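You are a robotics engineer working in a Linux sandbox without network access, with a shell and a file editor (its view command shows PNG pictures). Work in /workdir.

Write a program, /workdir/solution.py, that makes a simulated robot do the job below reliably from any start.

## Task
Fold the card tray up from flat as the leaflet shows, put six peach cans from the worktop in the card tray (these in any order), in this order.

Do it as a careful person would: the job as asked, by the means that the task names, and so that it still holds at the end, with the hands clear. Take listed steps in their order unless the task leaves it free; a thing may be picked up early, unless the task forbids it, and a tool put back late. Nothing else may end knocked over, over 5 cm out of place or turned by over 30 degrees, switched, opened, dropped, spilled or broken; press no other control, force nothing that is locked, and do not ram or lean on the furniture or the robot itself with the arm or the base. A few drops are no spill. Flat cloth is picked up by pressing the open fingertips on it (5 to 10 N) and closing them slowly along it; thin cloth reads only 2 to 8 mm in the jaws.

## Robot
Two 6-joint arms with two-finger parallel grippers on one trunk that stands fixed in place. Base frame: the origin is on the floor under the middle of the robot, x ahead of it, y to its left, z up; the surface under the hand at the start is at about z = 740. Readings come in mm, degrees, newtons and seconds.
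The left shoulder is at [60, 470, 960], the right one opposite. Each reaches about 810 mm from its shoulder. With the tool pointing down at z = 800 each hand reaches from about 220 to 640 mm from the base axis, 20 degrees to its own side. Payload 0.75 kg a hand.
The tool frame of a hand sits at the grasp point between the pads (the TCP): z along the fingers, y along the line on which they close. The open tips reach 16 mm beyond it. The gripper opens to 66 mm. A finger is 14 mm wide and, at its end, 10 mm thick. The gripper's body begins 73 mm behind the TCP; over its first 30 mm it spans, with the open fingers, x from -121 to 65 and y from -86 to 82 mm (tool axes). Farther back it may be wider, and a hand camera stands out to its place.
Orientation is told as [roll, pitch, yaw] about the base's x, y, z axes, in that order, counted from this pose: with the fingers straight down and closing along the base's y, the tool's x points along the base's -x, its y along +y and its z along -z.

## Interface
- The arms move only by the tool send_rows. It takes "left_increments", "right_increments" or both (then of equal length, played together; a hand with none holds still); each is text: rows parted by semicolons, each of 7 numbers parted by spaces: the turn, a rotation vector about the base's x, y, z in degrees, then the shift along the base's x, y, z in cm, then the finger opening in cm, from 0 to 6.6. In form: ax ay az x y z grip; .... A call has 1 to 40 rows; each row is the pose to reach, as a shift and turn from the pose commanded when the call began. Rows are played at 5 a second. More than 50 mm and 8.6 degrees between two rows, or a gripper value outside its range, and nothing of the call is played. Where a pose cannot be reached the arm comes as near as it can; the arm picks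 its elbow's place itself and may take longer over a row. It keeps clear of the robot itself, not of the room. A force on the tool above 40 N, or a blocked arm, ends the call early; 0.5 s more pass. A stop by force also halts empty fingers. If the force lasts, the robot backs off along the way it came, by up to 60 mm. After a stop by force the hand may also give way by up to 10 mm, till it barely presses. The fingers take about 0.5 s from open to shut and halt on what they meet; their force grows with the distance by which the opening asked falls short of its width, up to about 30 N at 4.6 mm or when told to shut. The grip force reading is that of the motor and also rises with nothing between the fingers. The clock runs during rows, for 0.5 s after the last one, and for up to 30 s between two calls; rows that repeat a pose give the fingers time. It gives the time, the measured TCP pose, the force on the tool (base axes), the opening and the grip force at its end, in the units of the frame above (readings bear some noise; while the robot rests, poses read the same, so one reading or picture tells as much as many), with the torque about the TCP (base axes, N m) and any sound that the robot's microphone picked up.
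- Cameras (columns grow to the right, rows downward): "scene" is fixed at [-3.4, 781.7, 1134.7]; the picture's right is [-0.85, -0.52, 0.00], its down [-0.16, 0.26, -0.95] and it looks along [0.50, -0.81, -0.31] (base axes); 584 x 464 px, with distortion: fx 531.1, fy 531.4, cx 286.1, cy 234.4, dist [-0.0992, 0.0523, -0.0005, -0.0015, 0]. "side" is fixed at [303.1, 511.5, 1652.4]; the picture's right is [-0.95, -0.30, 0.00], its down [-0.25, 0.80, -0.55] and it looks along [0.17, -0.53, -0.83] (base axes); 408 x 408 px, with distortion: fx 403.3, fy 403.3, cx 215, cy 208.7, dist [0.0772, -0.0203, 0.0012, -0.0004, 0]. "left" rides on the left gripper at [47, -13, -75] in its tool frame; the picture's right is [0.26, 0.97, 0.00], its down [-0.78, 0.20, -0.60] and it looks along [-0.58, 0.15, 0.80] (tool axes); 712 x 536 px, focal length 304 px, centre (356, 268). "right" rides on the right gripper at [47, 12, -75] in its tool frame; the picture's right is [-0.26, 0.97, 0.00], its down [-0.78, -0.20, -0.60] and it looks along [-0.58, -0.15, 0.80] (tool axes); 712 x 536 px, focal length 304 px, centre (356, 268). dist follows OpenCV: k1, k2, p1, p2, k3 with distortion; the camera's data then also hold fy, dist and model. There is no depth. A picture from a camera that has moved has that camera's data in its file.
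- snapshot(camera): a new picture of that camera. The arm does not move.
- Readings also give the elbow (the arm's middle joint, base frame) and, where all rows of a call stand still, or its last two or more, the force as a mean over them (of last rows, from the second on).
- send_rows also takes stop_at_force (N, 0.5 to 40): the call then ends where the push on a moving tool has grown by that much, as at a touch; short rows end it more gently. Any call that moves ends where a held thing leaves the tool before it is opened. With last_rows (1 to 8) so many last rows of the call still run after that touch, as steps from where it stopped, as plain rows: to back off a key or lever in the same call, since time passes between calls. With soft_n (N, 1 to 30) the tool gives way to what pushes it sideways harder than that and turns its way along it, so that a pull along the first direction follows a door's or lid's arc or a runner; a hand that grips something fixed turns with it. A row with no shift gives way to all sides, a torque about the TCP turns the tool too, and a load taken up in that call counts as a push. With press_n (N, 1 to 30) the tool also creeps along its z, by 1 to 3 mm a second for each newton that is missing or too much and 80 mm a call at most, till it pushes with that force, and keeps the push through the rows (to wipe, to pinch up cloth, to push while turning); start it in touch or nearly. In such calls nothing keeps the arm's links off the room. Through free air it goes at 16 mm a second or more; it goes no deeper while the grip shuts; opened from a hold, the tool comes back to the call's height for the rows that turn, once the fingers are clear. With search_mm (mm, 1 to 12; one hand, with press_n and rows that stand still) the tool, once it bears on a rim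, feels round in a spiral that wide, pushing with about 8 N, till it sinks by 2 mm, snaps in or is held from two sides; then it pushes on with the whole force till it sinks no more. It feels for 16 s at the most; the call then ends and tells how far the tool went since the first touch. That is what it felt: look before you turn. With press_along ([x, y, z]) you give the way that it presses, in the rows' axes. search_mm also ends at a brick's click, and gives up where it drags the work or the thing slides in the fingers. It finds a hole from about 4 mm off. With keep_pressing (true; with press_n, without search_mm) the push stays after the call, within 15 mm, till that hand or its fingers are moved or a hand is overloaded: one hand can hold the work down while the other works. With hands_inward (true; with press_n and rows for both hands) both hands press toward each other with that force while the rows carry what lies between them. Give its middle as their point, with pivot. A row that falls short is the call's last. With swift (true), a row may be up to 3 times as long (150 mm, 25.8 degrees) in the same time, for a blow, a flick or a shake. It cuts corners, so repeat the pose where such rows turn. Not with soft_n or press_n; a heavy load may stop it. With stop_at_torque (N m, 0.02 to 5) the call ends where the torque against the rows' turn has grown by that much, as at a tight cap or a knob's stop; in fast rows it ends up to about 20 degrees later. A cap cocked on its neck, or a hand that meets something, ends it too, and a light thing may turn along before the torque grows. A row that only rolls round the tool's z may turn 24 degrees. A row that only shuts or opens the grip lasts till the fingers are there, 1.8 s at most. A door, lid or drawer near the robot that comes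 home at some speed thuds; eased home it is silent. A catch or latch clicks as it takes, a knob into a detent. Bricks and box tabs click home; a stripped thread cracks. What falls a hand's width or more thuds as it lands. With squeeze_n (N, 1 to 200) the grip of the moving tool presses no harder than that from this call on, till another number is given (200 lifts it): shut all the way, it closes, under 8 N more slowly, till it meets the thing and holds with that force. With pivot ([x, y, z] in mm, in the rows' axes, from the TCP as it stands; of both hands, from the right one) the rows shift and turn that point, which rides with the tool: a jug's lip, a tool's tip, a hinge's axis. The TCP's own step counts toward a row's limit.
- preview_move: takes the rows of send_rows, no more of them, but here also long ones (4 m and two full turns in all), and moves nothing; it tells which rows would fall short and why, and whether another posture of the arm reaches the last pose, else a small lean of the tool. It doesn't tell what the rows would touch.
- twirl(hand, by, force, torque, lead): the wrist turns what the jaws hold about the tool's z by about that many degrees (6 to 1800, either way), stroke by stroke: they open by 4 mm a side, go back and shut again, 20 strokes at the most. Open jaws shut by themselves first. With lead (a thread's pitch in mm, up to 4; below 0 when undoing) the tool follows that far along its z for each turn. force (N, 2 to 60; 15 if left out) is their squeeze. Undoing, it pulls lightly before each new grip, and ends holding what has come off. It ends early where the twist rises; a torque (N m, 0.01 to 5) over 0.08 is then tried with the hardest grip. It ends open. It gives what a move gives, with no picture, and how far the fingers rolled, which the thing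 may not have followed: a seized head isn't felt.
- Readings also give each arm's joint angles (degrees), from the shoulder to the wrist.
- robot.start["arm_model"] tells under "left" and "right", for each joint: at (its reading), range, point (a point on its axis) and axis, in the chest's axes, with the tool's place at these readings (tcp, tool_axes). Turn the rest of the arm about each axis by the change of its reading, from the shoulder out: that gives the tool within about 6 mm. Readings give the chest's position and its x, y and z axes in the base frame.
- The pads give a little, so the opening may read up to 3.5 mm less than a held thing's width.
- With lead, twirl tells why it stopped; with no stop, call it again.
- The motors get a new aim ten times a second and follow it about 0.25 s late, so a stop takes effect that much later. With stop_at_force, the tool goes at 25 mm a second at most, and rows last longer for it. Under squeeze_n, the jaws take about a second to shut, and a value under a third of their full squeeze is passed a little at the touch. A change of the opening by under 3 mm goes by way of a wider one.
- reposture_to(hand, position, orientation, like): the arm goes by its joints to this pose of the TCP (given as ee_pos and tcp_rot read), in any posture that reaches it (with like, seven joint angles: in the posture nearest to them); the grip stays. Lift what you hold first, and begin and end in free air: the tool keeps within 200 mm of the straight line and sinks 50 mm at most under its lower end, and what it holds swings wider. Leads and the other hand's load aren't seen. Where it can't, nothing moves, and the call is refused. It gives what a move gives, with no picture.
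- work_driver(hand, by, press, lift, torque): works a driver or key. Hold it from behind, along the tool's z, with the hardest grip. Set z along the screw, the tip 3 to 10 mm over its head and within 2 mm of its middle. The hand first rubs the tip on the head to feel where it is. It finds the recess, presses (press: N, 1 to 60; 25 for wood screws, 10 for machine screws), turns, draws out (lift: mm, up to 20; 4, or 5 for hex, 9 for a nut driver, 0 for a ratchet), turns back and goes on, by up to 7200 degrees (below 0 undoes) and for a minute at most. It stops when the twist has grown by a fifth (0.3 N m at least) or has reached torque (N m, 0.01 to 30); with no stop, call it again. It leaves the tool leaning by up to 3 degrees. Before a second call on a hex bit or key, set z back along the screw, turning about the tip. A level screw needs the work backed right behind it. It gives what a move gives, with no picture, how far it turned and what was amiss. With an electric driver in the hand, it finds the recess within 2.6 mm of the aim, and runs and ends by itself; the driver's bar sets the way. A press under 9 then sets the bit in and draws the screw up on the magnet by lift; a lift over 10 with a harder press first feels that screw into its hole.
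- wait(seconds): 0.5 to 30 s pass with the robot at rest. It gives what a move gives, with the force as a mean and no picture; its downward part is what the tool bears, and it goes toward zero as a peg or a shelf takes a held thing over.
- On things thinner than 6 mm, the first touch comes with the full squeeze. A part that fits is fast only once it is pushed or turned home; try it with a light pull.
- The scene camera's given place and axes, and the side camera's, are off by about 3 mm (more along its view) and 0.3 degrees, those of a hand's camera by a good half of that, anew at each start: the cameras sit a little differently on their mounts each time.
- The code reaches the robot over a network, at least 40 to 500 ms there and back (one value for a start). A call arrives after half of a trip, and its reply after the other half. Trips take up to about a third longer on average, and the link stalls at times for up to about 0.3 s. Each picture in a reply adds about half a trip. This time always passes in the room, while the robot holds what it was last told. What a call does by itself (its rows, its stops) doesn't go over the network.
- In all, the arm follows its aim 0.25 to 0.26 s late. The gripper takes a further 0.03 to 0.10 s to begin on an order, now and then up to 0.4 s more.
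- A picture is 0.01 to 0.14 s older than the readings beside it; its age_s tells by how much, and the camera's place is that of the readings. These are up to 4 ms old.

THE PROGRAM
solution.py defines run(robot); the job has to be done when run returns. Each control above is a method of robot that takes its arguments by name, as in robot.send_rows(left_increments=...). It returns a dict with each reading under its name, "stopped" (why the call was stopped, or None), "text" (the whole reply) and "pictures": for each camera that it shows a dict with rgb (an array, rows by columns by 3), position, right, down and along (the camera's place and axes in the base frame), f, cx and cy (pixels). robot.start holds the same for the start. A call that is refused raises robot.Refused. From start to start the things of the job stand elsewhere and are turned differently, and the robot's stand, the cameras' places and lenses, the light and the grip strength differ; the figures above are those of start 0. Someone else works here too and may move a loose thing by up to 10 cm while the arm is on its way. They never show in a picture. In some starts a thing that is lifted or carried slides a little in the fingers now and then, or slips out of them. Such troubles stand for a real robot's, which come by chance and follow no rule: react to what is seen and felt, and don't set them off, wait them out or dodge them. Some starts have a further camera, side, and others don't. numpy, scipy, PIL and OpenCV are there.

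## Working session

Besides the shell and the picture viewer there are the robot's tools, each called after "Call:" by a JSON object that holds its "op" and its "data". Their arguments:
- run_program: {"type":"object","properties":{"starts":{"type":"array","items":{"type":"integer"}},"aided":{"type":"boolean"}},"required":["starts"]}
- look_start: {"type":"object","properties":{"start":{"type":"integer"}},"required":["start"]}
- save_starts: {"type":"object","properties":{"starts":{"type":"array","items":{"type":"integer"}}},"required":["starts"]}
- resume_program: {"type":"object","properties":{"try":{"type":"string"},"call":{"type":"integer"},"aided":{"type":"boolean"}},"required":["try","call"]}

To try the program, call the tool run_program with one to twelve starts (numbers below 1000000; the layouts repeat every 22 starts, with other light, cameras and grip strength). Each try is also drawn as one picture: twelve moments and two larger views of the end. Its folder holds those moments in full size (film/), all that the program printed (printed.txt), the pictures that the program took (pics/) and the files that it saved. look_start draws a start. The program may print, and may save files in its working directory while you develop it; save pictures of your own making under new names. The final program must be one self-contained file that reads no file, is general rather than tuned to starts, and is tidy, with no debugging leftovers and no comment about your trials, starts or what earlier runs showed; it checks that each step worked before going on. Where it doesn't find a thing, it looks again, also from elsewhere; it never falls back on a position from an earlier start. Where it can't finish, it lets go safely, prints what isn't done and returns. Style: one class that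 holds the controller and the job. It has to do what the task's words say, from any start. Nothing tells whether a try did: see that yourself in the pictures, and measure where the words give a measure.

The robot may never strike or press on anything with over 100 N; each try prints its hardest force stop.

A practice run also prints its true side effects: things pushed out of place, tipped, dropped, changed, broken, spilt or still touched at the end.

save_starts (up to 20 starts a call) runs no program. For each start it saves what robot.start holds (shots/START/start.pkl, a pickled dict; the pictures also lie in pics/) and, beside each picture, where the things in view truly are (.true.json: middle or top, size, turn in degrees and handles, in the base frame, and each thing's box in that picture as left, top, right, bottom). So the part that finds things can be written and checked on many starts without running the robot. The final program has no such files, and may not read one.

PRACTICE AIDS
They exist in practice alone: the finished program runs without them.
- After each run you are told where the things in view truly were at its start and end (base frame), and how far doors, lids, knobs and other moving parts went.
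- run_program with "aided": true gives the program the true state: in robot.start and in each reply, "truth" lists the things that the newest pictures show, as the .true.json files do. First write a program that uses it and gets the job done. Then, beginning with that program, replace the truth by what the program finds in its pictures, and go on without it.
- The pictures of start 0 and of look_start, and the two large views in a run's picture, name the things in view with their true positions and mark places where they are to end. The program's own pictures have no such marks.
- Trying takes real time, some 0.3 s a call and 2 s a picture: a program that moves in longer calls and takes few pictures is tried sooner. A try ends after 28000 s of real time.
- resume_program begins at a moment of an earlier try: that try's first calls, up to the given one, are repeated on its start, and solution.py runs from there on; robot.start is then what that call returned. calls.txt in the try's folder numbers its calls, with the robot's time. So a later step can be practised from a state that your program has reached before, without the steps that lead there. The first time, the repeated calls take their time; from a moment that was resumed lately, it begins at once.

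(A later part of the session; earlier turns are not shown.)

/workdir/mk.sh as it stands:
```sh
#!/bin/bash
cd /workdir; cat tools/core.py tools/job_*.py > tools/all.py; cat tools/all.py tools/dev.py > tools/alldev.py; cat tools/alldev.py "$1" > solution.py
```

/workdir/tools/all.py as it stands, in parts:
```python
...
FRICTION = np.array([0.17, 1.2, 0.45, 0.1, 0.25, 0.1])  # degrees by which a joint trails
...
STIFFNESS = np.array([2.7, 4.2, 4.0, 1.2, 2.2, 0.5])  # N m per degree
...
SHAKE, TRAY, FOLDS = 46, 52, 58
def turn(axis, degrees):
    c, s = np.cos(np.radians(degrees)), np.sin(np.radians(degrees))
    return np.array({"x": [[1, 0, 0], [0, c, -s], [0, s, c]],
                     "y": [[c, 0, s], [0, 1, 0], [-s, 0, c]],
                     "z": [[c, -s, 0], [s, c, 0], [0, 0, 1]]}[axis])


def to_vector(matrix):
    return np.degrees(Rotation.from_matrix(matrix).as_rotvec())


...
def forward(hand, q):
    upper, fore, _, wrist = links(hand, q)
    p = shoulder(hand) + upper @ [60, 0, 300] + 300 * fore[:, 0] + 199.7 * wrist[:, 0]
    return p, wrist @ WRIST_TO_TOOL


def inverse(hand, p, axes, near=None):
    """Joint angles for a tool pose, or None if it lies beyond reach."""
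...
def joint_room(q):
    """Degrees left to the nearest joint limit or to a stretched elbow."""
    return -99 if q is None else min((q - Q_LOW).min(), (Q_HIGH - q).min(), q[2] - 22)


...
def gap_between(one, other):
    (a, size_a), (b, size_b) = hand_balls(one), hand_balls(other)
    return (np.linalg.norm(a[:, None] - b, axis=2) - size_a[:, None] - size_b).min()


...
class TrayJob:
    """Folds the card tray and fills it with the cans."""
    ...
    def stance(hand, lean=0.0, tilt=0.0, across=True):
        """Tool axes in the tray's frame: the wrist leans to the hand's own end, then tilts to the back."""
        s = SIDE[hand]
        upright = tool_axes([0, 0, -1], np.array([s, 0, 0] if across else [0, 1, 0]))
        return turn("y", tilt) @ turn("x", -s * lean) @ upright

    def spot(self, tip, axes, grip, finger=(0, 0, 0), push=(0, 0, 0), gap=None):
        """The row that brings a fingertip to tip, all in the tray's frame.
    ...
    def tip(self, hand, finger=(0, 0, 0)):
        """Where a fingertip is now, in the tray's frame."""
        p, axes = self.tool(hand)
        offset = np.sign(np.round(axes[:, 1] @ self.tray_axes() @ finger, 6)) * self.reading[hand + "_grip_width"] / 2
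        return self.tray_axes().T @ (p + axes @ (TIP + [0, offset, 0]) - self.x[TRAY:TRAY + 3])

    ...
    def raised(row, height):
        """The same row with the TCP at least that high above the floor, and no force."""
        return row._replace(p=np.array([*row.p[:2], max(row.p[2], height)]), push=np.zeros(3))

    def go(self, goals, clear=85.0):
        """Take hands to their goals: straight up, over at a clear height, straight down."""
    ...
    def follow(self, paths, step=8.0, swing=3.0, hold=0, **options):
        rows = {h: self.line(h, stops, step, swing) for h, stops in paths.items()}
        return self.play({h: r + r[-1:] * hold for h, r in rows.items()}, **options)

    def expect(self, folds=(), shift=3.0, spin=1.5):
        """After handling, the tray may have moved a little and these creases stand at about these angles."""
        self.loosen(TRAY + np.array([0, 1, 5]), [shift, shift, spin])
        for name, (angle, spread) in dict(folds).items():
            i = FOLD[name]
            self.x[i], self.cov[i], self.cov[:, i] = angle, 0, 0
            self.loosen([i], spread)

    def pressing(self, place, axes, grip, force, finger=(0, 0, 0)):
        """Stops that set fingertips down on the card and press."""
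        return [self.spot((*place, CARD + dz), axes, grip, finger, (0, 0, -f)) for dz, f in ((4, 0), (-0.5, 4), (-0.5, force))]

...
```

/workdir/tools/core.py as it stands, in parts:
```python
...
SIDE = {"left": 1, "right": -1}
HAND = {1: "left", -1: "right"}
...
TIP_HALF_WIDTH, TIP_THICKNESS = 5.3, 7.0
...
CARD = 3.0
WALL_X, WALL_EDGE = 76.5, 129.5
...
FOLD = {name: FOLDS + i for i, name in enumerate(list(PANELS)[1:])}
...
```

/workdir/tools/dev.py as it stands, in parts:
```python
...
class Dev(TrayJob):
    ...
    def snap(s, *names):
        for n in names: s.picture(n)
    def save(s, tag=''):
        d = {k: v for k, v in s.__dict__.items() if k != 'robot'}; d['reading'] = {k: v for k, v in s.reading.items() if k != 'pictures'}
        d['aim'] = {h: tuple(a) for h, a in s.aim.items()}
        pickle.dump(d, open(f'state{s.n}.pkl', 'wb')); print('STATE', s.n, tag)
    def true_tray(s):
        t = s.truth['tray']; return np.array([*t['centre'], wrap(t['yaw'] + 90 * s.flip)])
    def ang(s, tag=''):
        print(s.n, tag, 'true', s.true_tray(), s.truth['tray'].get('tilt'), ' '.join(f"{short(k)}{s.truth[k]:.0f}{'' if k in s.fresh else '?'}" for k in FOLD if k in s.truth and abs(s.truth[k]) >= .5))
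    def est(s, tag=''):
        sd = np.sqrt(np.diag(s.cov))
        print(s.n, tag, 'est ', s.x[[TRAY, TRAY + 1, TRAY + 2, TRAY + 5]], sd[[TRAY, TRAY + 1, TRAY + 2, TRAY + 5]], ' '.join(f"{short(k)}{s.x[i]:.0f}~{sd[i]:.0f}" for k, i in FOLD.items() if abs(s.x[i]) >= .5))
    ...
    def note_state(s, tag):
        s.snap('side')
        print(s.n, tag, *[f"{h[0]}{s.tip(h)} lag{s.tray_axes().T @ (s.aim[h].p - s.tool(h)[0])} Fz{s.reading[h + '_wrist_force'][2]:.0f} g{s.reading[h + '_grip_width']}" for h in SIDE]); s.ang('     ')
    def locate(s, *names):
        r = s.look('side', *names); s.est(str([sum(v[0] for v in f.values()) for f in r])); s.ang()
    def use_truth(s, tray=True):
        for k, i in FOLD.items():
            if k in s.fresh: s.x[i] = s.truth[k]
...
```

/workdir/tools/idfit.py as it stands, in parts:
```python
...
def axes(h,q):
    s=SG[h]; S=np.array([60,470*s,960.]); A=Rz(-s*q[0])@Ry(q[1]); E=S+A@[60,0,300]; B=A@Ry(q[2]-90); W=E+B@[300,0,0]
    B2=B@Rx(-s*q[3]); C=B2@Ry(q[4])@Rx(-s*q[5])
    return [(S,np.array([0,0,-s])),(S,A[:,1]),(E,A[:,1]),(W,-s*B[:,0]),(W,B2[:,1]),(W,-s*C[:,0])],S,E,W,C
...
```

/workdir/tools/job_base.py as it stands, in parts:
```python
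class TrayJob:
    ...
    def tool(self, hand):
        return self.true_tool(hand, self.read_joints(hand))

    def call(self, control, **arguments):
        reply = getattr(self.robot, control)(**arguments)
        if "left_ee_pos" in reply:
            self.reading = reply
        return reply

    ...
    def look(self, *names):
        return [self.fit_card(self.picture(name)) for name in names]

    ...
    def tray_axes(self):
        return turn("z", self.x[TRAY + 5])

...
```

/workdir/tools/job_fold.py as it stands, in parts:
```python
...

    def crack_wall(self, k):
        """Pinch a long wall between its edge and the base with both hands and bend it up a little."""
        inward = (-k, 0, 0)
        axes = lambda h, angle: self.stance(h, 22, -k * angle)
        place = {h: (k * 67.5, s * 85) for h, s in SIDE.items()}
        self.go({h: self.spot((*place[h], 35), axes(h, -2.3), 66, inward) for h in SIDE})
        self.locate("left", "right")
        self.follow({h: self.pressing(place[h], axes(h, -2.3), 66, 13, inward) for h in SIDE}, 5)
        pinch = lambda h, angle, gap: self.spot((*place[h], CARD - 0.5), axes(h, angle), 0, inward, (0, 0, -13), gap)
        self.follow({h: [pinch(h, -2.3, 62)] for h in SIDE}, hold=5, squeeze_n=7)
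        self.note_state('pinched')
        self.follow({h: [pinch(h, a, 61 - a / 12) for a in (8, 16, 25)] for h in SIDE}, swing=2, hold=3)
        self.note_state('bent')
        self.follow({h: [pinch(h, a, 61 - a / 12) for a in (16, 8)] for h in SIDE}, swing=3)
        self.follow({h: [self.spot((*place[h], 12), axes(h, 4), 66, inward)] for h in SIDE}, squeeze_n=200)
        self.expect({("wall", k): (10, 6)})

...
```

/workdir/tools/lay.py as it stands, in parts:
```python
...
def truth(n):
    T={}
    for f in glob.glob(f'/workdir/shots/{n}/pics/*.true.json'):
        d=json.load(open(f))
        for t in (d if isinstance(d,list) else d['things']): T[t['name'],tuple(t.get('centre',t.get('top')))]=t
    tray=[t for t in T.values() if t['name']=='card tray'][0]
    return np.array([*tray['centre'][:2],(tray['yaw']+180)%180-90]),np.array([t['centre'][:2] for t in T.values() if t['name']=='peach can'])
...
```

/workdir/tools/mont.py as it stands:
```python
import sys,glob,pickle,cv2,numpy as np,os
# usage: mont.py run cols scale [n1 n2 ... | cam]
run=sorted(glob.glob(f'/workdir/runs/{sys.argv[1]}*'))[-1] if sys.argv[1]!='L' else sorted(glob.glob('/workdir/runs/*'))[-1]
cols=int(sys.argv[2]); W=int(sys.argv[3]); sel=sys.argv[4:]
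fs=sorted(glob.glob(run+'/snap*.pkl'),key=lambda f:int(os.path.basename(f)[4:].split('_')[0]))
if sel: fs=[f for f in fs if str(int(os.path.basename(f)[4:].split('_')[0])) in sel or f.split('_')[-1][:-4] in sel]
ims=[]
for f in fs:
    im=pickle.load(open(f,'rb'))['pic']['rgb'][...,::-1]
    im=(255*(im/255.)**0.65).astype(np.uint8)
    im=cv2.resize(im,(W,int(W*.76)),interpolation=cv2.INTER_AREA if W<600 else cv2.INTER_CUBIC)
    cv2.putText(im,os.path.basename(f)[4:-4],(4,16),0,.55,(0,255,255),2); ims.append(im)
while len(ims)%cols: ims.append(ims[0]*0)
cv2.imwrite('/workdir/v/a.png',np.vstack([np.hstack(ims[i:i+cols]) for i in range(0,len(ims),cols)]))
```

```bash
cd /workdir && cat > exp/e20.py <<'E'
def pinch_once(self,k,h,sq,tilt,lean,top,swing,press=12):
    s=SIDE[h]; inward=(-k,0,0); axes=lambda angle: self.stance(h,lean,-k*angle); place=(k*67.5,s*90)
    self.go({h:self.spot((*place,35),axes(-tilt),66,inward)},clear=70)
    self.look(h)
    self.follow({h:self.pressing(place,axes(-tilt),66,press,inward)},5)
    pinch=lambda angle,gap: self.spot((*place,CARD-.5),axes(angle),50,inward,(0,0,-press),gap)
    self.follow({h:[pinch(-tilt,62)]},hold=5,squeeze_n=sq)
    low=self.low(axes(-tilt)); G=lambda:self.reading[h+'_grip_width']
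    print('CONFIG',k,sq,'far z',round(self.tip(h,(k,0,0))[2]-low,1),'near z',round(self.tip(h,inward)[2]-low,1),G(),self.reading[h+'_grip_force'])
    self.follow({h:[pinch(a,61-a/12) for a in (top/2,top)]},swing=swing)
    self.note_state('top')
    self.follow({h:[self.aim[h]._replace(grip=66,push=np.array([0,0,-3.])),self.raised(self.aim[h]._replace(grip=66),810)]},squeeze_n=200)
    self.snap('side'); self.ang('   rest'); self.use_truth(); self.expect(shift=2)
def run(robot):
    b=Dev(robot,'/workdir/runs/010_start9/state14.pkl'); self=b
    pinch_once(b,1,'left',8,3,15,30,8)
    self.go({'left':self.spot((-50,200,120),self.stance('left',10),66)})
    pinch_once(b,-1,'right',6.5,3,15,30,8)
E
./mk.sh exp/e20.py
```

```text
(no output)
```

Call:
{"op": "resume_program", "data": {"try": "010_start9", "call": 14, "aided": true}}

```text
start 9: the program ran to its end; ended at 48 s after 17 calls; force stops 0; side effects: none; picture: runs/025_start9/film.png
truly, at the start (base frame, mm): card tray middle [405.0, -49.0, 741.0], turned -80.0 degrees; peach can middle [563.0, 243.0, 785.0], turned -9.0 degrees; card tray inside top [409.0, -48.0, 743.0], turned -80.0 degrees; peach can middle [401.0, -318.0, 785.0], turned -46.0 degrees; peach can middle [326.0, 300.0, 785.0], turned -140.0 degrees; peach can middle [573.0, -323.0, 785.0], turned -133.0 degrees; peach can middle [415.0, 282.0, 785.0], turned -85.0 degrees; peach can middle [303.0, -346.0, 785.0], turned -117.0 degrees; card tray right front ear middle [330.0, -209.0, 741.0], turned to 0.0 degrees (shut 90.0, open 0.0); card tray right outer wall middle [430.0, -187.0, 741.0], turned to 0.0 degrees (shut 90.0, open 0.0); card tray right wall top middle [435.0, -216.0, 741.0], turned to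 0.0 degrees (shut 90.0, open 0.0); card tray right inner wall middle [440.0, -245.0, 741.0], turned to 0.0 degrees (shut 90.0, open 0.0); card tray front wall middle [304.0, -67.0, 741.0], turned to 0.0 degrees (shut 90.0, open 0.0); card tray right back ear middle [531.0, -173.0, 741.0], turned to 0.0 degrees (shut 90.0, open 0.0); card tray left wall top middle [375.0, 118.0, 741.0], turned to 0.0 degrees (shut 90.0, open 0.0); card tray left inner wall middle [370.0, 147.0, 741.0], turned to 0.0 degrees (shut 90.0, open 0.0)
truly, at the end (base frame, mm): card tray middle [407.0, -49.0, 741.0], turned -79.0 degrees; peach can middle [563.0, 243.0, 785.0], turned -9.0 degrees; card tray inside top [411.0, -48.0, 743.0], turned -79.0 degrees; peach can middle [401.0, -318.0, 785.0], turned -46.0 degrees; peach can middle [326.0, 300.0, 785.0], turned -140.0 degrees; peach can middle [573.0, -323.0, 785.0], turned -133.0 degrees; peach can middle [415.0, 282.0, 785.0], turned -85.0 degrees; peach can middle [303.0, -346.0, 785.0], turned -117.0 degrees; card tray right front ear middle [336.0, -210.0, 742.0], turned to 0.0 degrees (shut 90.0, open 0.0); card tray front wall middle [306.0, -69.0, 742.0], turned to 1.0 degrees (shut 90.0, open 0.0); card tray right outer wall middle [435.0, -186.0, 742.0], turned to 0.0 degrees (shut 90.0, open 0.0); card tray right wall top middle [441.0, -215.0, 742.0], turned to -0.0 degrees (shut 90.0, open 0.0); card tray left inner wall middle [368.0, 147.0, 742.0], turned to -0.0 degrees (shut 90.0, open 0.0); card tray left wall top middle [374.0, 118.0, 742.0], turned to -0.0 degrees (shut 90.0, open 0.0); card tray right inner wall middle [447.0, -244.0, 742.0], turned to -0.0 degrees (shut 90.0, open 0.0); card tray left front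 ear middle [279.0, 73.0, 742.0], turned to 0.0 degrees (shut 90.0, open 0.0)
truly, parts that move: card tray right front ear turns from 90 (shut) to 0 (open) degrees: 0 at the start, 0 to 0 on the way, 0 at the end; card tray right outer wall turns from 90 (shut) to 0 (open) degrees: 0 at the start, 0 to 0.1 on the way, 0 at the end; card tray right wall top turns from 90 (shut) to 0 (open) degrees: 0 at the start, 0 to 0 on the way, -0 at the end; card tray right inner wall turns from 90 (shut) to 0 (open) degrees: 0 at the start, 0 to 0 on the way, -0 at the end; card tray front wall turns from 90 (shut) to 0 (open) degrees: 0 at the start, 0 to 1.1 on the way, 1 at the end; card tray right back ear turns from 90 (shut) to 0 (open) degrees: 0 at the start, 0 to 0 on the way, 0 at the end; card tray left wall top turns from 90 (shut) to 0 (open) degrees: 0 at the start, 0 to 0 on the way, -0 at the end; card tray left inner wall turns from 90 (shut) to 0 (open) degrees: 0 at the start, 0 to 0 on the way, -0 at the end
CONFIG 1 8 far z -0.2 near z 2.3 57.9 7.8
20 top l[92.2 91.2 17.9] lag[ 0.5 -1.2  3.8] Fz14 g47.8 r[ -53.5 -119.3   75.9] lag[-1.6 -2.5 -5.7] Fz-2 g65.8
20       true [408. -49. 741.  11.] 0 
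22    rest true [405. -50. 741.  11.] 0 
CONFIG -1 6.5 far z 0.2 near z 2.5 64.3 5.7
29 top l[-47.  203.  122.3] lag[ 1.  -1.9 -1.4] Fz-2 g65.8 r[-91.4 -92.   19.3] lag[-1.3  1.9  2.4] Fz10 g49.6
29       true [403. -51. 742.  11.] 0 W-1
31    rest true [407. -49. 741.  11.] 0 W-1
```

```bash
cd /workdir && python3 - <<'E'
import pickle,cv2,numpy as np
ims=[]
for n in (5,9,12,14,16,17):
    st=pickle.load(open(f'shots/{n}/start.pkl','rb')); im=st['pictures']['scene']['rgb'][...,::-1]
    im=cv2.resize((255*(im/255.)**.65).astype(np.uint8),(500,390)); cv2.putText(im,str(n),(4,18),0,.7,(0,255,255),2); ims.append(im); print(n,np.round(st['pictures']['scene']['position']))
cv2.imwrite('v/a.png',np.vstack([np.hstack(ims[:3]),np.hstack(ims[3:])]))
E
```

```text
5 [  91. -819. 1217.]
9 [ 102.  768. 1217.]
12 [ 103. -863. 1120.]
14 [ 143.  794. 1253.]
16 [  15.  856. 1156.]
17 [ 146. -812. 1266.]
```

View /workdir/v/a.png

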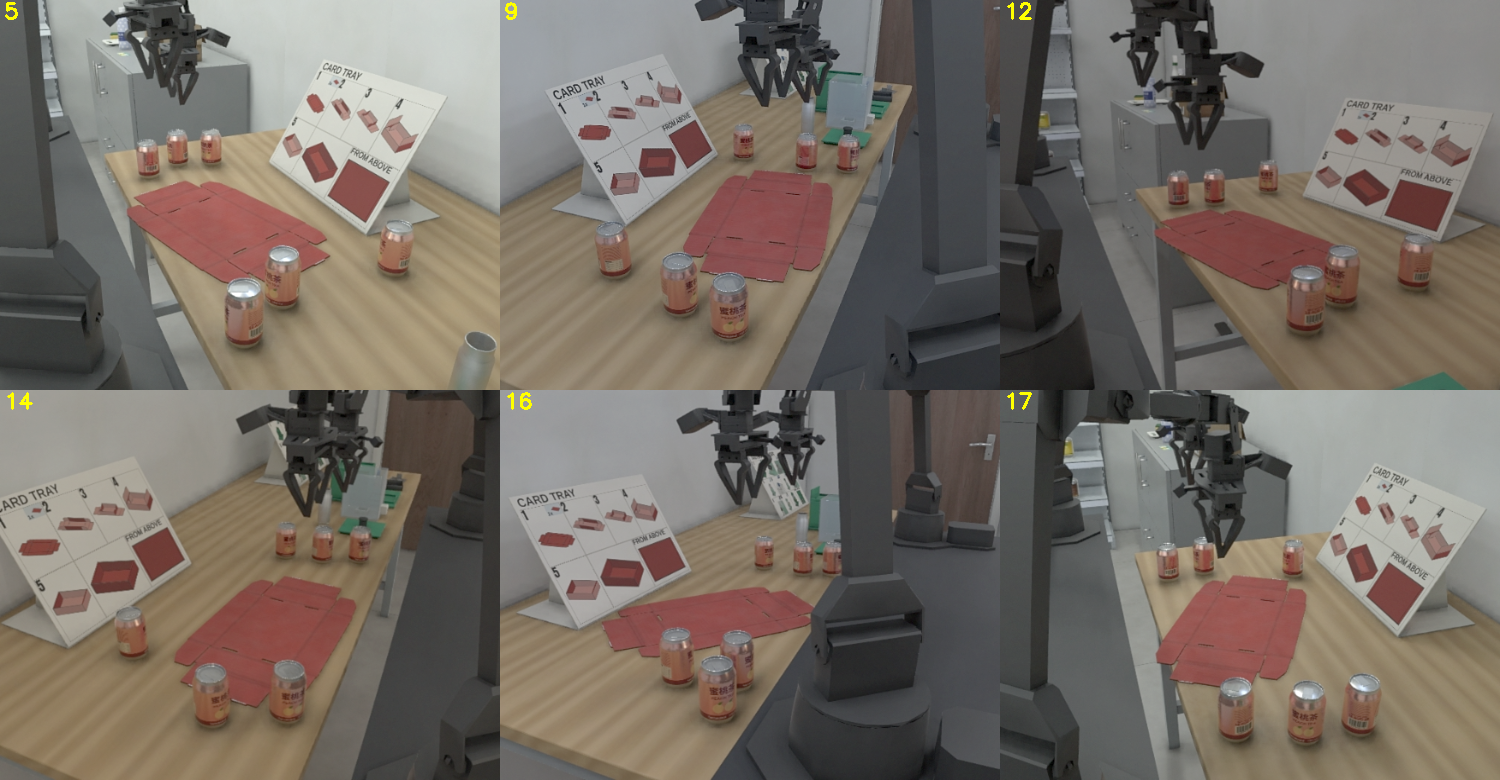

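```bash
cd /workdir
cat > exp/e21.py <<'E'
def pinch_diag(self,k,hands,sq,tilt,lean,press=12,angles=(2,6,10,14)):
    inward=(-k,0,0); axes=lambda h,angle: self.stance(h,lean,-k*angle); place={h:(k*67.5,SIDE[h]*90) for h in hands}
    self.go({h:self.spot((*place[h],25),axes(h,-tilt),66,inward) for h in hands},clear=50)
    self.look(*hands)
    self.follow({h:self.pressing(place[h],axes(h,-tilt),66,press,inward) for h in hands},5)
    pinch=lambda h,angle,gap: self.spot((*place[h],CARD-.5),axes(h,angle),50,inward,(0,0,-press),gap)
    self.follow({h:[pinch(h,-tilt,62)] for h in hands},hold=9,squeeze_n=sq)
    def rep(tag):
        self.snap('side'); w=self.truth['wall',k]; o=[]
        for h in hands:
            R=self.tray_axes().T@self.tool(h)[1]; z=self.tip(h,(k,0,0))[2]-TIP_HALF_WIDTH*abs(R[2,0])
            zn=self.tip(h,inward)[2]-TIP_HALF_WIDTH*abs(R[2,0])
            o.append(f"g{self.reading[h+'_grip_width']:.1f} far{z:.1f} near{zn:.1f} lap{1.5+53*np.sin(np.radians(w))+1.5-z:.1f}")
        print('  ',tag,f'w{w:.1f}',*o); return w
    print('CONFIG',k,hands,sq,tilt); rep('0')
    for a in angles:
        self.follow({h:[pinch(h,a,61-a/12)] for h in hands},swing=3)
        if rep(a)<.5: break
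    else:
        self.call('wait',seconds=5); rep('5s')
    self.follow({h:[self.aim[h]._replace(grip=66,push=np.array([0,0,-3.])),self.raised(self.aim[h]._replace(grip=66),800)] for h in hands},squeeze_n=200)
    self.snap('side'); self.ang('   rest'); self.use_truth(); self.expect(shift=2)
def run(robot):
    b=Dev(robot,'/workdir/runs/010_start9/state14.pkl'); self=b
    self.go({'left':self.spot((-50,200,120),self.stance('left',10),66)})
    for sq in (4,7,11): pinch_diag(b,-1,['right'],sq,2.6,20,angles=(1,4,8,12))
    for sq in (3,6): pinch_diag(b,-1,['left','right'],sq,2.6,22,angles=(1,4,8,12))
E
./mk.sh exp/e21.py
```

```text
(no output)
```

Call:
{"op": "resume_program", "data": {"try": "010_start9", "call": 14, "aided": true}}

```text
start 9: the program ran to its end; ended at 112 s after 78 calls; force stops 0; side effects: none; picture: runs/026_start9/film.png
truly, at the start (base frame, mm): card tray middle [405.0, -49.0, 741.0], turned -80.0 degrees; peach can middle [563.0, 243.0, 785.0], turned -9.0 degrees; card tray inside top [409.0, -48.0, 743.0], turned -80.0 degrees; peach can middle [401.0, -318.0, 785.0], turned -46.0 degrees; peach can middle [326.0, 300.0, 785.0], turned -140.0 degrees; peach can middle [573.0, -323.0, 785.0], turned -133.0 degrees; peach can middle [415.0, 282.0, 785.0], turned -85.0 degrees; peach can middle [303.0, -346.0, 785.0], turned -117.0 degrees; card tray right front ear middle [330.0, -209.0, 741.0], turned to 0.0 degrees (shut 90.0, open 0.0); card tray right outer wall middle [430.0, -187.0, 741.0], turned to 0.0 degrees (shut 90.0, open 0.0); card tray right wall top middle [435.0, -216.0, 741.0], turned to 0.0 degrees (shut 90.0, open 0.0); card tray right inner wall middle [440.0, -245.0, 741.0],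 turned to 0.0 degrees (shut 90.0, open 0.0); card tray front wall middle [304.0, -67.0, 741.0], turned to 0.0 degrees (shut 90.0, open 0.0); card tray right back ear middle [531.0, -173.0, 741.0], turned to 0.0 degrees (shut 90.0, open 0.0); card tray left wall top middle [375.0, 118.0, 741.0], turned to 0.0 degrees (shut 90.0, open 0.0); card tray left inner wall middle [370.0, 147.0, 741.0], turned to 0.0 degrees (shut 90.0, open 0.0)
truly, at the end (base frame, mm): card tray middle [417.0, -42.0, 741.0], turned -79.0 degrees; peach can middle [563.0, 243.0, 785.0], turned -9.0 degrees; card tray inside top [421.0, -41.0, 743.0], turned -79.0 degrees; peach can middle [401.0, -318.0, 785.0], turned -46.0 degrees; peach can middle [326.0, 300.0, 785.0], turned -140.0 degrees; peach can middle [573.0, -323.0, 785.0], turned -133.0 degrees; peach can middle [415.0, 282.0, 785.0], turned -85.0 degrees; peach can middle [303.0, -346.0, 785.0], turned -117.0 degrees; card tray left front ear middle [289.0, 80.0, 745.0], turned to 0.1 degrees (shut 90.0, open 0.0); card tray right front ear middle [345.0, -203.0, 745.0], turned to 0.1 degrees (shut 90.0, open 0.0); card tray front wall middle [316.0, -62.0, 745.0], turned to 8.6 degrees (shut 90.0, open 0.0); card tray right outer wall middle [443.0, -180.0, 742.0], turned to 0.1 degrees (shut 90.0, open 0.0); card tray left outer wall middle [390.0, 95.0, 742.0], turned to 0.1 degrees (shut 90.0, open 0.0); card tray right wall top middle [449.0, -209.0, 742.0], turned to -0.0 degrees (shut 90.0, open 0.0); card tray left wall top middle [384.0, 125.0, 742.0], turned to -0.0 degrees (shut 90.0, open 0.0); card tray right inner wall middle [455.0, -238.0, 742.0], turned to -0.0 degrees (shut 90.0, open 0.0)
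truly, parts that move: card tray right front ear turns from 90 (shut) to 0 (open) degrees: 0 at the start, 0 to 0.1 on the way, 0.1 at the end; card tray right outer wall turns from 90 (shut) to 0 (open) degrees: 0 at the start, 0 to 0.1 on the way, 0.1 at the end; card tray right wall top turns from 90 (shut) to 0 (open) degrees: 0 at the start, 0 to 0 on the way, -0 at the end; card tray right inner wall turns from 90 (shut) to 0 (open) degrees: 0 at the start, 0 to 0 on the way, -0 at the end; card tray front wall turns from 90 (shut) to 0 (open) degrees: 0 at the start, 0 to 23.6 on the way, 8.6 at the end; card tray right back ear turns from 90 (shut) to 0 (open) degrees: 0 at the start, 0 to 0 on the way, 0 at the end; card tray left wall top turns from 90 (shut) to 0 (open) degrees: 0 at the start, 0 to 0 on the way, -0 at the end; card tray left inner wall turns from 90 (shut) to 0 (open) degrees: 0 at the start, 0 to 0 on the way, -0 at the end
CONFIG -1 ['right'] 4 2.6
   0 w0.0 g64.8 far1.2 near3.6 lap1.8
   1 w0.0 g50.6 far4.0 near3.5 lap-1.0
24    rest true [408. -47. 741.  10.] 0 
CONFIG -1 ['right'] 7 2.6
   0 w0.1 g60.8 far0.9 near3.1 lap2.2
   1 w4.2 g60.6 far4.9 near3.4 lap2.0
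   4 w7.7 g60.7 far8.1 near3.5 lap2.0
   8 w12.2 g60.4 far12.1 near3.7 lap2.1
   12 w0.0 g50.4 far14.5 near4.2 lap-11.5
39    rest true [411. -44. 741.  11.] 0 
CONFIG -1 ['right'] 11 2.6
   0 w0.2 g60.3 far1.1 near3.2 lap2.1
   1 w4.2 g60.3 far4.8 near3.4 lap2.1
   4 w7.9 g60.6 far8.4 near3.7 lap1.9
   8 w12.7 g60.1 far12.4 near3.7 lap2.2
   12 w17.6 g59.8 far16.9 near4.0 lap2.1
   5s w17.6 g59.7 far17.0 near4.0 lap2.0
56    rest true [413. -42. 741.  11.] 0 W-4
CONFIG -1 ['left', 'right'] 3 2.6
   0 w4.4 g64.5 far0.5 near2.6 lap6.6 g60.8 far1.1 near3.3 lap6.0
   1 w8.1 g58.7 far3.7 near2.8 lap6.8 g60.7 far4.6 near3.4 lap5.9
   4 w11.4 g58.6 far6.7 near2.9 lap6.8 g60.7 far7.6 near3.5 lap5.8
   8 w16.2 g58.3 far11.4 near3.5 lap6.4 g60.5 far12.3 near3.7 lap5.5
   12 w20.2 g58.1 far15.7 near3.7 lap5.6 g60.1 far16.1 near3.9 lap5.2
   5s w20.3 g58.1 far15.8 near3.6 lap5.5 g60.1 far16.2 near3.8 lap5.2
74    rest true [415. -42. 741.  11.] 0 W-6
CONFIG -1 ['left', 'right'] 6 2.6
   0 w6.7 g63.7 far0.8 near2.9 lap8.4 g62.0 far1.0 near3.0 lap8.2
   1 w10.6 g60.1 far4.2 near3.1 lap8.6 g61.8 far4.4 near3.1 lap8.3
   4 w13.9 g60.3 far7.0 near3.1 lap8.7 g61.7 far7.6 near3.4 lap8.1
   8 w18.8 g59.6 far11.7 near3.4 lap8.3 g61.4 far12.5 near3.7 lap7.6
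   12 w23.6 g59.3 far16.0 near3.9 lap8.2 g60.6 far16.5 near3.9 lap7.7
   5s w23.6 g59.2 far16.0 near3.7 lap8.2 g60.6 far16.6 near3.9 lap7.6
92    rest true [417. -42. 741.  11.] 0 W-9
```

```bash
cd /workdir
cat > /tmp/t.py <<'E'
import sys,itertools; sys.path.insert(0,'/workdir/tools')
from all import *
np.set_printoptions(precision=0,suppress=True,linewidth=200)
def cond(h,q):
    p,A=forward(h,q); J=np.array([np.r_[(forward(h,q+d)[0]-p)/1000,np.radians(to_vector(forward(h,q+d)[1]@A.T))]/np.radians(.01) for d in np.eye(6)*.01]).T
    return np.sqrt((np.linalg.inv(J.T)[:3]**2)@(FRICTION*STIFFNESS)**2).max()
class J(TrayJob):
    def __init__(s,x,y,yaw=0): s.x=np.zeros(80); s.x[TRAY:TRAY+3]=x,y,740; s.x[TRAY+5]=yaw
def st(h,lean,tilt=0,yaw=0,flip=0): return turn('z',yaw)@TrayJob.stance(h,lean,tilt)@turn('z',180*flip)
if __name__=='__main__':
  j=J(400,0)
  for k in (1,-1):
    res=[]
    for pl,pf,hl,hy,hf,hx in itertools.product((15,22,30,38),(0,1),(20,30,40,48),(-30,0,30),(0,1),(0,-10)):
        if (pf and pl>25) or (hf and hl>25): continue
        H=j.spot((k*hx,-15,3),st('right',hl,0,hy,hf),60); rows=[]
        for a in (5,40,70,100,132):
            c,n=np.cos(np.radians(a)),np.sin(np.radians(a)); r=53 if a<90 else 44
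            rows.append(j.spot((k*(76.5+r*c),15,max(0,r*n-9*(a<90))),st('left',pl,k*8,0,pf),66 if a<60 else 40,(k,0,0)))
        g=[gap_between(H,r) for r in rows]; qs=[inverse('left',r.p,r.axes) for r in rows]; qh=inverse('right',H.p,H.axes)
        if min(joint_room(q) for q in qs+[qh])<5: continue
        res.append((min(g),g[3],pl,pf,hl,hy,hf,hx,cond('left',qs[0]),cond('right',qh),min(q[4] for q in qs),qh[4]))
    for r in sorted(res,reverse=True)[:14]: print(k,np.array(r))
E
cp /tmp/t.py tools/geo.py; ./mk.sh exp/e21.py; python3 tools/geo.py
```

```text
1 [ 34.  55.  38.   0.  48. -30.   0. -10.  22.  14.  46.  17.]
1 [ 27.  47.  38.   0.  48. -30.   0.   0.  22.  14.  46.  16.]
1 [ 27.  45.  38.   0.  48.   0.   0. -10.  22.  13.  46.  34.]
1 [ 23.  46.  30.   0.  48. -30.   0. -10.  27.  14.  50.  17.]
1 [21. 39. 38.  0. 48.  0.  0.  0. 22. 13. 46. 34.]
1 [ 17.  17.  38.   0.  20. -30.   1. -10.  22.  14.  46.  32.]
1 [ 16.  18.  38.   0.  20.   0.   1. -10.  22.  14.  46.  41.]
1 [ 15.  38.  38.   0.  40. -30.   0. -10.  22.  13.  46.   5.]
1 [ 15.  26.  38.   0.  48.  30.   0. -10.  22.  15.  46.  60.]
1 [ 15.  37.  30.   0.  48. -30.   0.   0.  27.  14.  50.  16.]
1 [14. 14. 38.  0. 20.  0.  1.  0. 22. 14. 46. 42.]
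1 [ 14.  14.  38.   0.  20. -30.   1.   0.  22.  14.  46.  33.]
1 [ 13.  35.  38.   0.  40.   0.   0. -10.  22.  12.  46.  30.]
1 [ 13.  35.  30.   0.  48.   0.   0. -10.  27.  13.  50.  34.]
-1 [ 34.  55.  38.   0.  48.  30.   0. -10.  14.  17.  15.  63.]
-1 [27. 47. 38.  0. 48. 30.  0.  0. 14. 16. 15. 62.]
-1 [ 27.  45.  38.   0.  48.   0.   0. -10.  14.  13.  15.  35.]
-1 [ 23.  46.  30.   0.  48.  30.   0. -10.  13.  17.  13.  63.]
-1 [ 23.  39.  22.   1.  48.  30.   0. -10.  12.  17.  20.  63.]
-1 [21. 39. 38.  0. 48.  0.  0.  0. 14. 13. 15. 34.]
-1 [ 17.  17.  38.   0.  20.  30.   1. -10.  14.  17.  15.  60.]
-1 [ 16.  18.  38.   0.  20.   0.   1. -10.  14.  14.  15.  44.]
-1 [ 16.  31.  15.   1.  48.  30.   0. -10.  13.  17.  30.  63.]
-1 [ 15.  38.  38.   0.  40.  30.   0. -10.  14.  17.  15.  60.]
-1 [15. 31. 22.  1. 48. 30.  0.  0. 12. 16. 20. 62.]
-1 [ 15.  26.  38.   0.  48. -30.   0. -10.  14.  14.  15.  15.]
-1 [ 15.  30.  22.   1.  48.   0.   0. -10.  12.  13.  20.  35.]
-1 [15. 37. 30.  0. 48. 30.  0.  0. 13. 16. 13. 62.]
```

```bash
cd /workdir && python3 - <<'E'
s=open('tools/job_fold.py').read()
s=s[:s.index('    def crack_wall')]+'''    def crack_wall(self, k, hand, squeeze=11):
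        """Pinch a long wall between its edge and the base, and bend it up till it keeps a little set."""
        inward, place = (-k, 0, 0), (k * 67.5, SIDE[hand] * 90)
        axes = lambda angle: self.stance(hand, 20, -k * angle)
        pinch = lambda angle: self.spot((*place, CARD - 0.5), axes(angle), 50, inward, (0, 0, -14), 61 - angle / 12)
        self.go({hand: self.spot((*place, 30), axes(-2.6), 66, inward)})
        self.look(hand)
        self.follow({hand: self.pressing(place, axes(-2.6), 66, 14, inward)}, 5)
        self.follow({hand: [pinch(-2.6)]}, hold=9, squeeze_n=squeeze)
        held = 0
        for angle in (12, 18):
            self.follow({hand: [pinch(angle)]})
            if self.reading[hand + "_grip_width"] < 54:
                break
            self.call("wait", seconds=15)
            held += 1
            self.note_state('pinch')
        free = self.aim[hand]._replace(grip=66, push=np.array([0, 0, -3.0]))
        self.follow({hand: [free, self.raised(free, free.p[2] + 30)]}, squeeze_n=200)
        self.expect({("wall", k): (4 * held, 3)})
        return held > 0

    def raise_wall(self, k, hand):
        """Push a long wall over with one hand while the other holds the base down."""
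        s, other, outward = SIDE[hand], HAND[-SIDE[hand]], (k, 0, 0)
        axes, holding, y, place = self.stance(hand, 33, k * 8), self.stance(other, 35), s * 18, (-k * 18, -s * 18)
        self.go({hand: self.spot((k * 138, y, 45), axes, 66, outward), other: self.spot((*place, 45), holding, 66)})
        self.locate(hand, other)
        start = self.x[FOLD["wall", k]]
        self.follow({other: self.pressing(place, holding, 34, 14), hand: [self.spot((k * 138, y, 0), axes, 66, outward)]})

        def on_arc(angle, load=1.0):
            c, n = np.cos(np.radians(angle)), np.sin(np.radians(angle))
            radial, normal = np.array([k * c, 0, n]), np.array([-k * n, 0, c])
            edge = [k * WALL_X, y, 1.5] - 1.5 * normal + 53 * radial
            tip = edge - 9 * (radial if angle > 90 else np.array([0, 0, 1]))
            tip[2] = np.clip(tip[2], 53 * np.radians(min(angle - start, 10)), None)
            force = np.interp(angle, [start, start + 15, 90, 130], [0, 5.5, 7, 8]) * normal
            force -= np.interp(angle, [30, 80], [7, 0]) * radial + np.interp(angle, [0, 90], [1.5, 2.5]) * np.array([0, s, 0])
            return self.spot(tip, axes, np.interp(angle, [40, 90], [66, 40]), outward, load * force)

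        for top in (start, 45, 90, 130):
            self.follow({hand: [on_arc(a) for a in np.linspace(max(start, top - 40), top, 6)]})
            self.note_state(f'{top:.0f}')
        self.call("wait", seconds=30)
        self.note_state('held')
        clear = self.spot((k * 105, y, 62), axes, 50, outward)
        self.follow({hand: [on_arc(a, f) for a, f in ((125, 0.7), (110, 0.4), (90, 0.1), (70, 0))] + [clear]}, 12)
        self.expect({("wall", k): (76, 8)})
        self.note_state('rest')
'''
open('tools/job_fold.py','w').write(s)
s=open('tools/dev.py').read()
s=s.replace('''        r = s.look('side', *names); s.est(str([sum(v[0] for v in f.values()) for f in r])); s.ang()
''','''        s.snap(*names, 'scene', 'side'); s.use_truth(); t = s.true_tray(); s.x[[TRAY, TRAY + 1, TRAY + 5]] = t[[0, 1, 3]] + [-2.4, -1.1, 0]
''')
open('tools/dev.py','w').write(s)
E
cat > exp/e22.py <<'E'
def run(robot):
    b=Dev(robot,'/workdir/runs/010_start9/state14.pkl'); self=b
    for k in (1,-1):
        self.go({'right':self.spot((0,-170,120),self.stance('right',20),66)})
        print(b.crack_wall(k,'left'))
        b.raise_wall(k,'left')
        b.save()
E
./mk.sh exp/e22.py
```

```text
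(no output)
```

Call:
{"op": "resume_program", "data": {"try": "010_start9", "call": 14, "aided": true}}

```text
start 9: the program crashed; ended at 127 s after 46 calls; force stops 1, the hardest at 40 N; side effects: can tray is still touched; picture: runs/027_start9/film.png
truly, at the start (base frame, mm): card tray middle [405.0, -49.0, 741.0], turned -80.0 degrees; peach can middle [563.0, 243.0, 785.0], turned -9.0 degrees; card tray inside top [409.0, -48.0, 743.0], turned -80.0 degrees; peach can middle [401.0, -318.0, 785.0], turned -46.0 degrees; peach can middle [326.0, 300.0, 785.0], turned -140.0 degrees; peach can middle [573.0, -323.0, 785.0], turned -133.0 degrees; peach can middle [415.0, 282.0, 785.0], turned -85.0 degrees; peach can middle [303.0, -346.0, 785.0], turned -117.0 degrees; card tray right front ear middle [330.0, -209.0, 741.0], turned to 0.0 degrees (shut 90.0, open 0.0); card tray right outer wall middle [430.0, -187.0, 741.0], turned to 0.0 degrees (shut 90.0, open 0.0); card tray right wall top middle [435.0, -216.0, 741.0], turned to 0.0 degrees (shut 90.0, open 0.0); card tray right inner wall middle [440.0, -245.0, 741.0], turned to 0.0 degrees (shut 90.0, open 0.0); card tray front wall middle [304.0, -67.0, 741.0], turned to 0.0 degrees (shut 90.0, open 0.0); card tray right back ear middle [531.0, -173.0, 741.0], turned to 0.0 degrees (shut 90.0, open 0.0); card tray left wall top middle [375.0, 118.0, 741.0], turned to 0.0 degrees (shut 90.0, open 0.0); card tray left inner wall middle [370.0, 147.0, 741.0], turned to 0.0 degrees (shut 90.0, open 0.0)
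truly, at the end (base frame, mm): card tray middle [411.0, -54.0, 741.0], turned -80.0 degrees; peach can middle [563.0, 243.0, 785.0], turned -9.0 degrees; card tray inside top [415.0, -53.0, 743.0], turned -80.0 degrees; peach can middle [401.0, -318.0, 785.0], turned -46.0 degrees; peach can middle [326.0, 300.0, 785.0], turned -140.0 degrees; peach can middle [573.0, -323.0, 785.0], turned -133.0 degrees; peach can middle [415.0, 282.0, 785.0], turned -85.0 degrees; peach can middle [303.0, -346.0, 785.0], turned -117.0 degrees; card tray front wall middle [309.0, -71.0, 746.0], turned to 9.8 degrees (shut 90.0, open 0.0); card tray back wall middle [512.0, -36.0, 742.0], turned to 0.5 degrees (shut 90.0, open 0.0); card tray right outer wall middle [434.0, -192.0, 742.0], turned to 0.4 degrees (shut 90.0, open 0.0); card tray left front ear middle [286.0, 71.0, 746.0], turned to -0.0 degrees (shut 90.0, open 0.0); card tray right wall top middle [440.0, -221.0, 742.0], turned to -0.0 degrees (shut 90.0, open 0.0); card tray right back ear middle [536.0, -179.0, 742.0], turned to 0.3 degrees (shut 90.0, open 0.0); card tray left outer wall middle [387.0, 84.0, 742.0], turned to 0.3 degrees (shut 90.0, open 0.0); card tray right front ear middle [335.0, -213.0, 746.0], turned to 0.1 degrees (shut 90.0, open 0.0)
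truly, parts that move: card tray right front ear turns from 90 (shut) to 0 (open) degrees: 0 at the start, 0 to 0.1 on the way, 0.1 at the end; card tray right outer wall turns from 90 (shut) to 0 (open) degrees: 0 at the start, 0 to 0.4 on the way, 0.4 at the end; card tray right wall top turns from 90 (shut) to 0 (open) degrees: 0 at the start, 0 to 0 on the way, -0 at the end; card tray right inner wall turns from 90 (shut) to 0 (open) degrees: 0 at the start, 0 to 0 on the way, -0 at the end; card tray front wall turns from 90 (shut) to 0 (open) degrees: 0 at the start, 0 to 29.4 on the way, 9.8 at the end; card tray right back ear turns from 90 (shut) to 0 (open) degrees: 0 at the start, 0 to 0.3 on the way, 0.3 at the end; card tray left wall top turns from 90 (shut) to 0 (open) degrees: 0 at the start, 0 to 0 on the way, -0 at the end; card tray left inner wall turns from 90 (shut) to 0 (open) degrees: 0 at the start, 0 to 0 on the way, -0 at the end
-21.2 -19.3   6.4] lag[ 3.2  1.4 -0.8] Fz23 g33.8
31       true [405. -49. 741.  12.] 0 
33 90 l[38.5 10.3 49.8] lag[19.3  7.7  2.3] Fz-3 g39.7 r[-21.3 -19.2   6.4] lag[ 3.2  1.3 -0.8] Fz24 g33.8
33       true [405. -49. 741.  12.] 0 
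35 130 l[10.9 16.1 30.4] lag[18.1  2.2 12.3] Fz-2 g39.7 r[-21.2 -19.2   6.4] lag[ 3.1  1.3 -0.8] Fz24 g33.8
35       true [405. -49. 741.  12.] 0 
37 held l[ 9.9 14.8 36.8] lag[19.2  3.5  5.9] Fz-2 g39.7 r[-20.8 -19.    6.5] lag[ 2.7  1.1 -0.9] Fz24 g33.7
37       true [406. -49. 741.  12.] 0 
39 rest l[81.5 16.6 76. ] lag[-1.2  1.3 -6.6] Fz-0 g50.8 r[-20.8 -19.    6.5] lag[ 2.7  1.1 -0.9] Fz23 g33.7
39       true [406. -48. 741.  12.] 0 
STATE 39 
47 pinch l[-100.7   91.    11.3] lag[ 3.8 -0.8  0.6] Fz19 g59.4 r[   1.6 -170.1  123.9] lag[ 0.8  2.3 -2.1] Fz-1 g66.1
47       true [400. -53. 741.  12.] 0 W-16
True
57 3 l[-95.7  16.5  10.8] lag[-1.1  1.4 -2.4] Fz3 g66.1 r[ 16.4 -19.    6.2] lag[ 1.6  1.1 -0.7] Fz21 g33.5
57       true [404. -54. 741.  11.] 0 W-3
59 45 l[-87.2  17.6  33.1] lag[3.5 0.4 4.1] Fz-7 g66.1 r[ 18.2 -19.6   6.6] lag[-0.1  1.6 -1. ] Fz19 g33.0
59       true [406. -54. 741.  11.] 0 W-29
  !! 60 ['stopped in row 2 (right hand): the force on the tool passed its limit at 40 N (the readings are from after the stop); the commanded pose is now the measured one']
Traceback (most recent call last):
  File "solution.py", line 735, in run
    b.raise_wall(k,'left')
    ~~~~~~~~~~~~^^^^^^^^^^
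  File "solution.py", line 638, in raise_wall
    self.follow({hand: [on_arc(a) for a in np.linspace(max(start, top - 40), top, 6)]})
    ~~~~~~~~~~~^^^^^^^^^^^^^^^^^^^^^^^^^^^^^^^^^^^^^^^^^^^^^^^^^^^^^^^^^^^^^^^^^^^^^^^^
  File "solution.py", line 582, in follow
    return self.play({h: r + r[-1:] * hold for h, r in rows.items()}, **options)
           ~~~~~~~~~^^^^^^^^^^^^^^^^^^^^^^^^^^^^^^^^^^^^^^^^^^^^^^^^^^^^^^^^^^^^
  File "solution.py", line 729, in play
    return TrayJob.play(s, paths, **o)
           ~~~~~~~~~~~~^^^^^^^^^^^^^^^
  File "solution.py", line 359, in play
    raise Interrupted(reply["stopped"] or "out of reach")
<run_path>.Interrupted: stopped in row 2 (right hand): the force on the tool passed its limit at 40 N (the readings are from after the stop); the commanded pose is now the measured one
```

```bash
cd /workdir && head -14 runs/027_start9/printed.txt; python3 tools/mont.py L 4 400 left side; python3 - <<'E'
import pickle,sys,numpy as np
sys.path.insert(0,'tools')
s=pickle.load(open('runs/027_start9/state39.pkl','rb'))
np.set_printoptions(precision=1,suppress=True)
for l in s['log'][-12:]: print(l[0],l[1]['left_wrist_force'],l[1]['right_wrist_force'],l[1]['left_grip_width'],l[1]['right_joint angles'])
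E
```

```text
False
29 0 l[96.6 16.2  9.2] lag[ 0.2  1.8 -0.7] Fz-4 g66.0 r[-20.4 -19.8   6.7] lag[ 2.3  1.8 -1.1] Fz25 g33.5
29       true [407. -49. 741.  11.] 0 W+0
31 45 l[64.   8.1 36.5] lag[19.1  9.9  0.7] Fz-3 g65.9 r[-21.2 -19.3   6.4] lag[ 3.2  1.4 -0.8] Fz23 g33.8
31       true [405. -49. 741.  12.] 0 
33 90 l[38.5 10.3 49.8] lag[19.3  7.7  2.3] Fz-3 g39.7 r[-21.3 -19.2   6.4] lag[ 3.2  1.3 -0.8] Fz24 g33.8
33       true [405. -49. 741.  12.] 0 
35 130 l[10.9 16.1 30.4] lag[18.1  2.2 12.3] Fz-2 g39.7 r[-21.2 -19.2   6.4] lag[ 3.1  1.3 -0.8] Fz24 g33.8
35       true [405. -49. 741.  12.] 0 
37 held l[ 9.9 14.8 36.8] lag[19.2  3.5  5.9] Fz-2 g39.7 r[-20.8 -19.    6.5] lag[ 2.7  1.1 -0.9] Fz24 g33.7
37       true [406. -49. 741.  12.] 0 
39 rest l[81.5 16.6 76. ] lag[-1.2  1.3 -6.6] Fz-0 g50.8 r[-20.8 -19.    6.5] lag[ 2.7  1.1 -0.9] Fz23 g33.7
39       true [406. -48. 741.  12.] 0 
STATE 39 
16 [0.4, 0.0, 2.4] [2.1, 1.5, -2.6] 65.9 [26.2, 21.6, 0.0, 98.3, 21.3, 54.8, -90.5]
18 [7.5, -6.1, 19.7] [2.5, 1.9, -1.8] 65.7 [26.2, 21.6, 0.0, 98.3, 21.3, 54.9, -90.5]
19 [8.0, -3.4, 19.9] [1.7, 1.6, -1.8] 61.9 [26.2, 21.5, 0.0, 98.3, 21.3, 54.9, -90.5]
20 [1.2, -0.5, 22.7] [1.7, 2.3, -2.7] 49.2 [26.1, 21.5, 0.0, 98.2, 21.3, 54.9, -90.5]
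21 [-0.9, 0.9, -3.8] [1.3, 0.7, -1.7] 65.9 [26.1, 21.4, 0.0, 98.2, 21.3, 54.9, -90.5]
22 [-6.3, 4.4, 0.6] [1.9, 1.1, 1.9] 65.9 [39.7, 36.2, 0.0, 96.4, 48.0, 39.1, -101.7]
27 [-1.1, 0.5, 1.1] [-4.1, -4.5, 22.1] 65.9 [39.1, 42.1, 0.0, 95.2, 52.6, 37.3, -108.6]
28 [16.0, -6.0, -4.2] [-3.3, -3.9, 25.1] 66.0 [39.1, 42.1, 0.0, 95.3, 52.8, 37.3, -108.9]
30 [6.9, -7.0, -3.1] [-4.4, -2.4, 23.4] 65.9 [39.1, 42.1, 0.0, 95.3, 52.8, 37.4, -109.3]
32 [8.3, -7.1, -3.1] [-3.5, -3.6, 23.5] 39.7 [39.2, 42.1, 0.0, 95.3, 52.7, 37.4, -109.2]
34 [6.4, -6.0, -2.4] [-2.9, -3.2, 23.7] 39.7 [39.2, 42.1, 0.0, 95.3, 52.7, 37.4, -109.2]
38 [-1.7, 1.2, -0.5] [-2.8, -2.4, 23.1] 50.8 [39.2, 42.2, 0.0, 95.2, 52.6, 37.3, -108.9]
```

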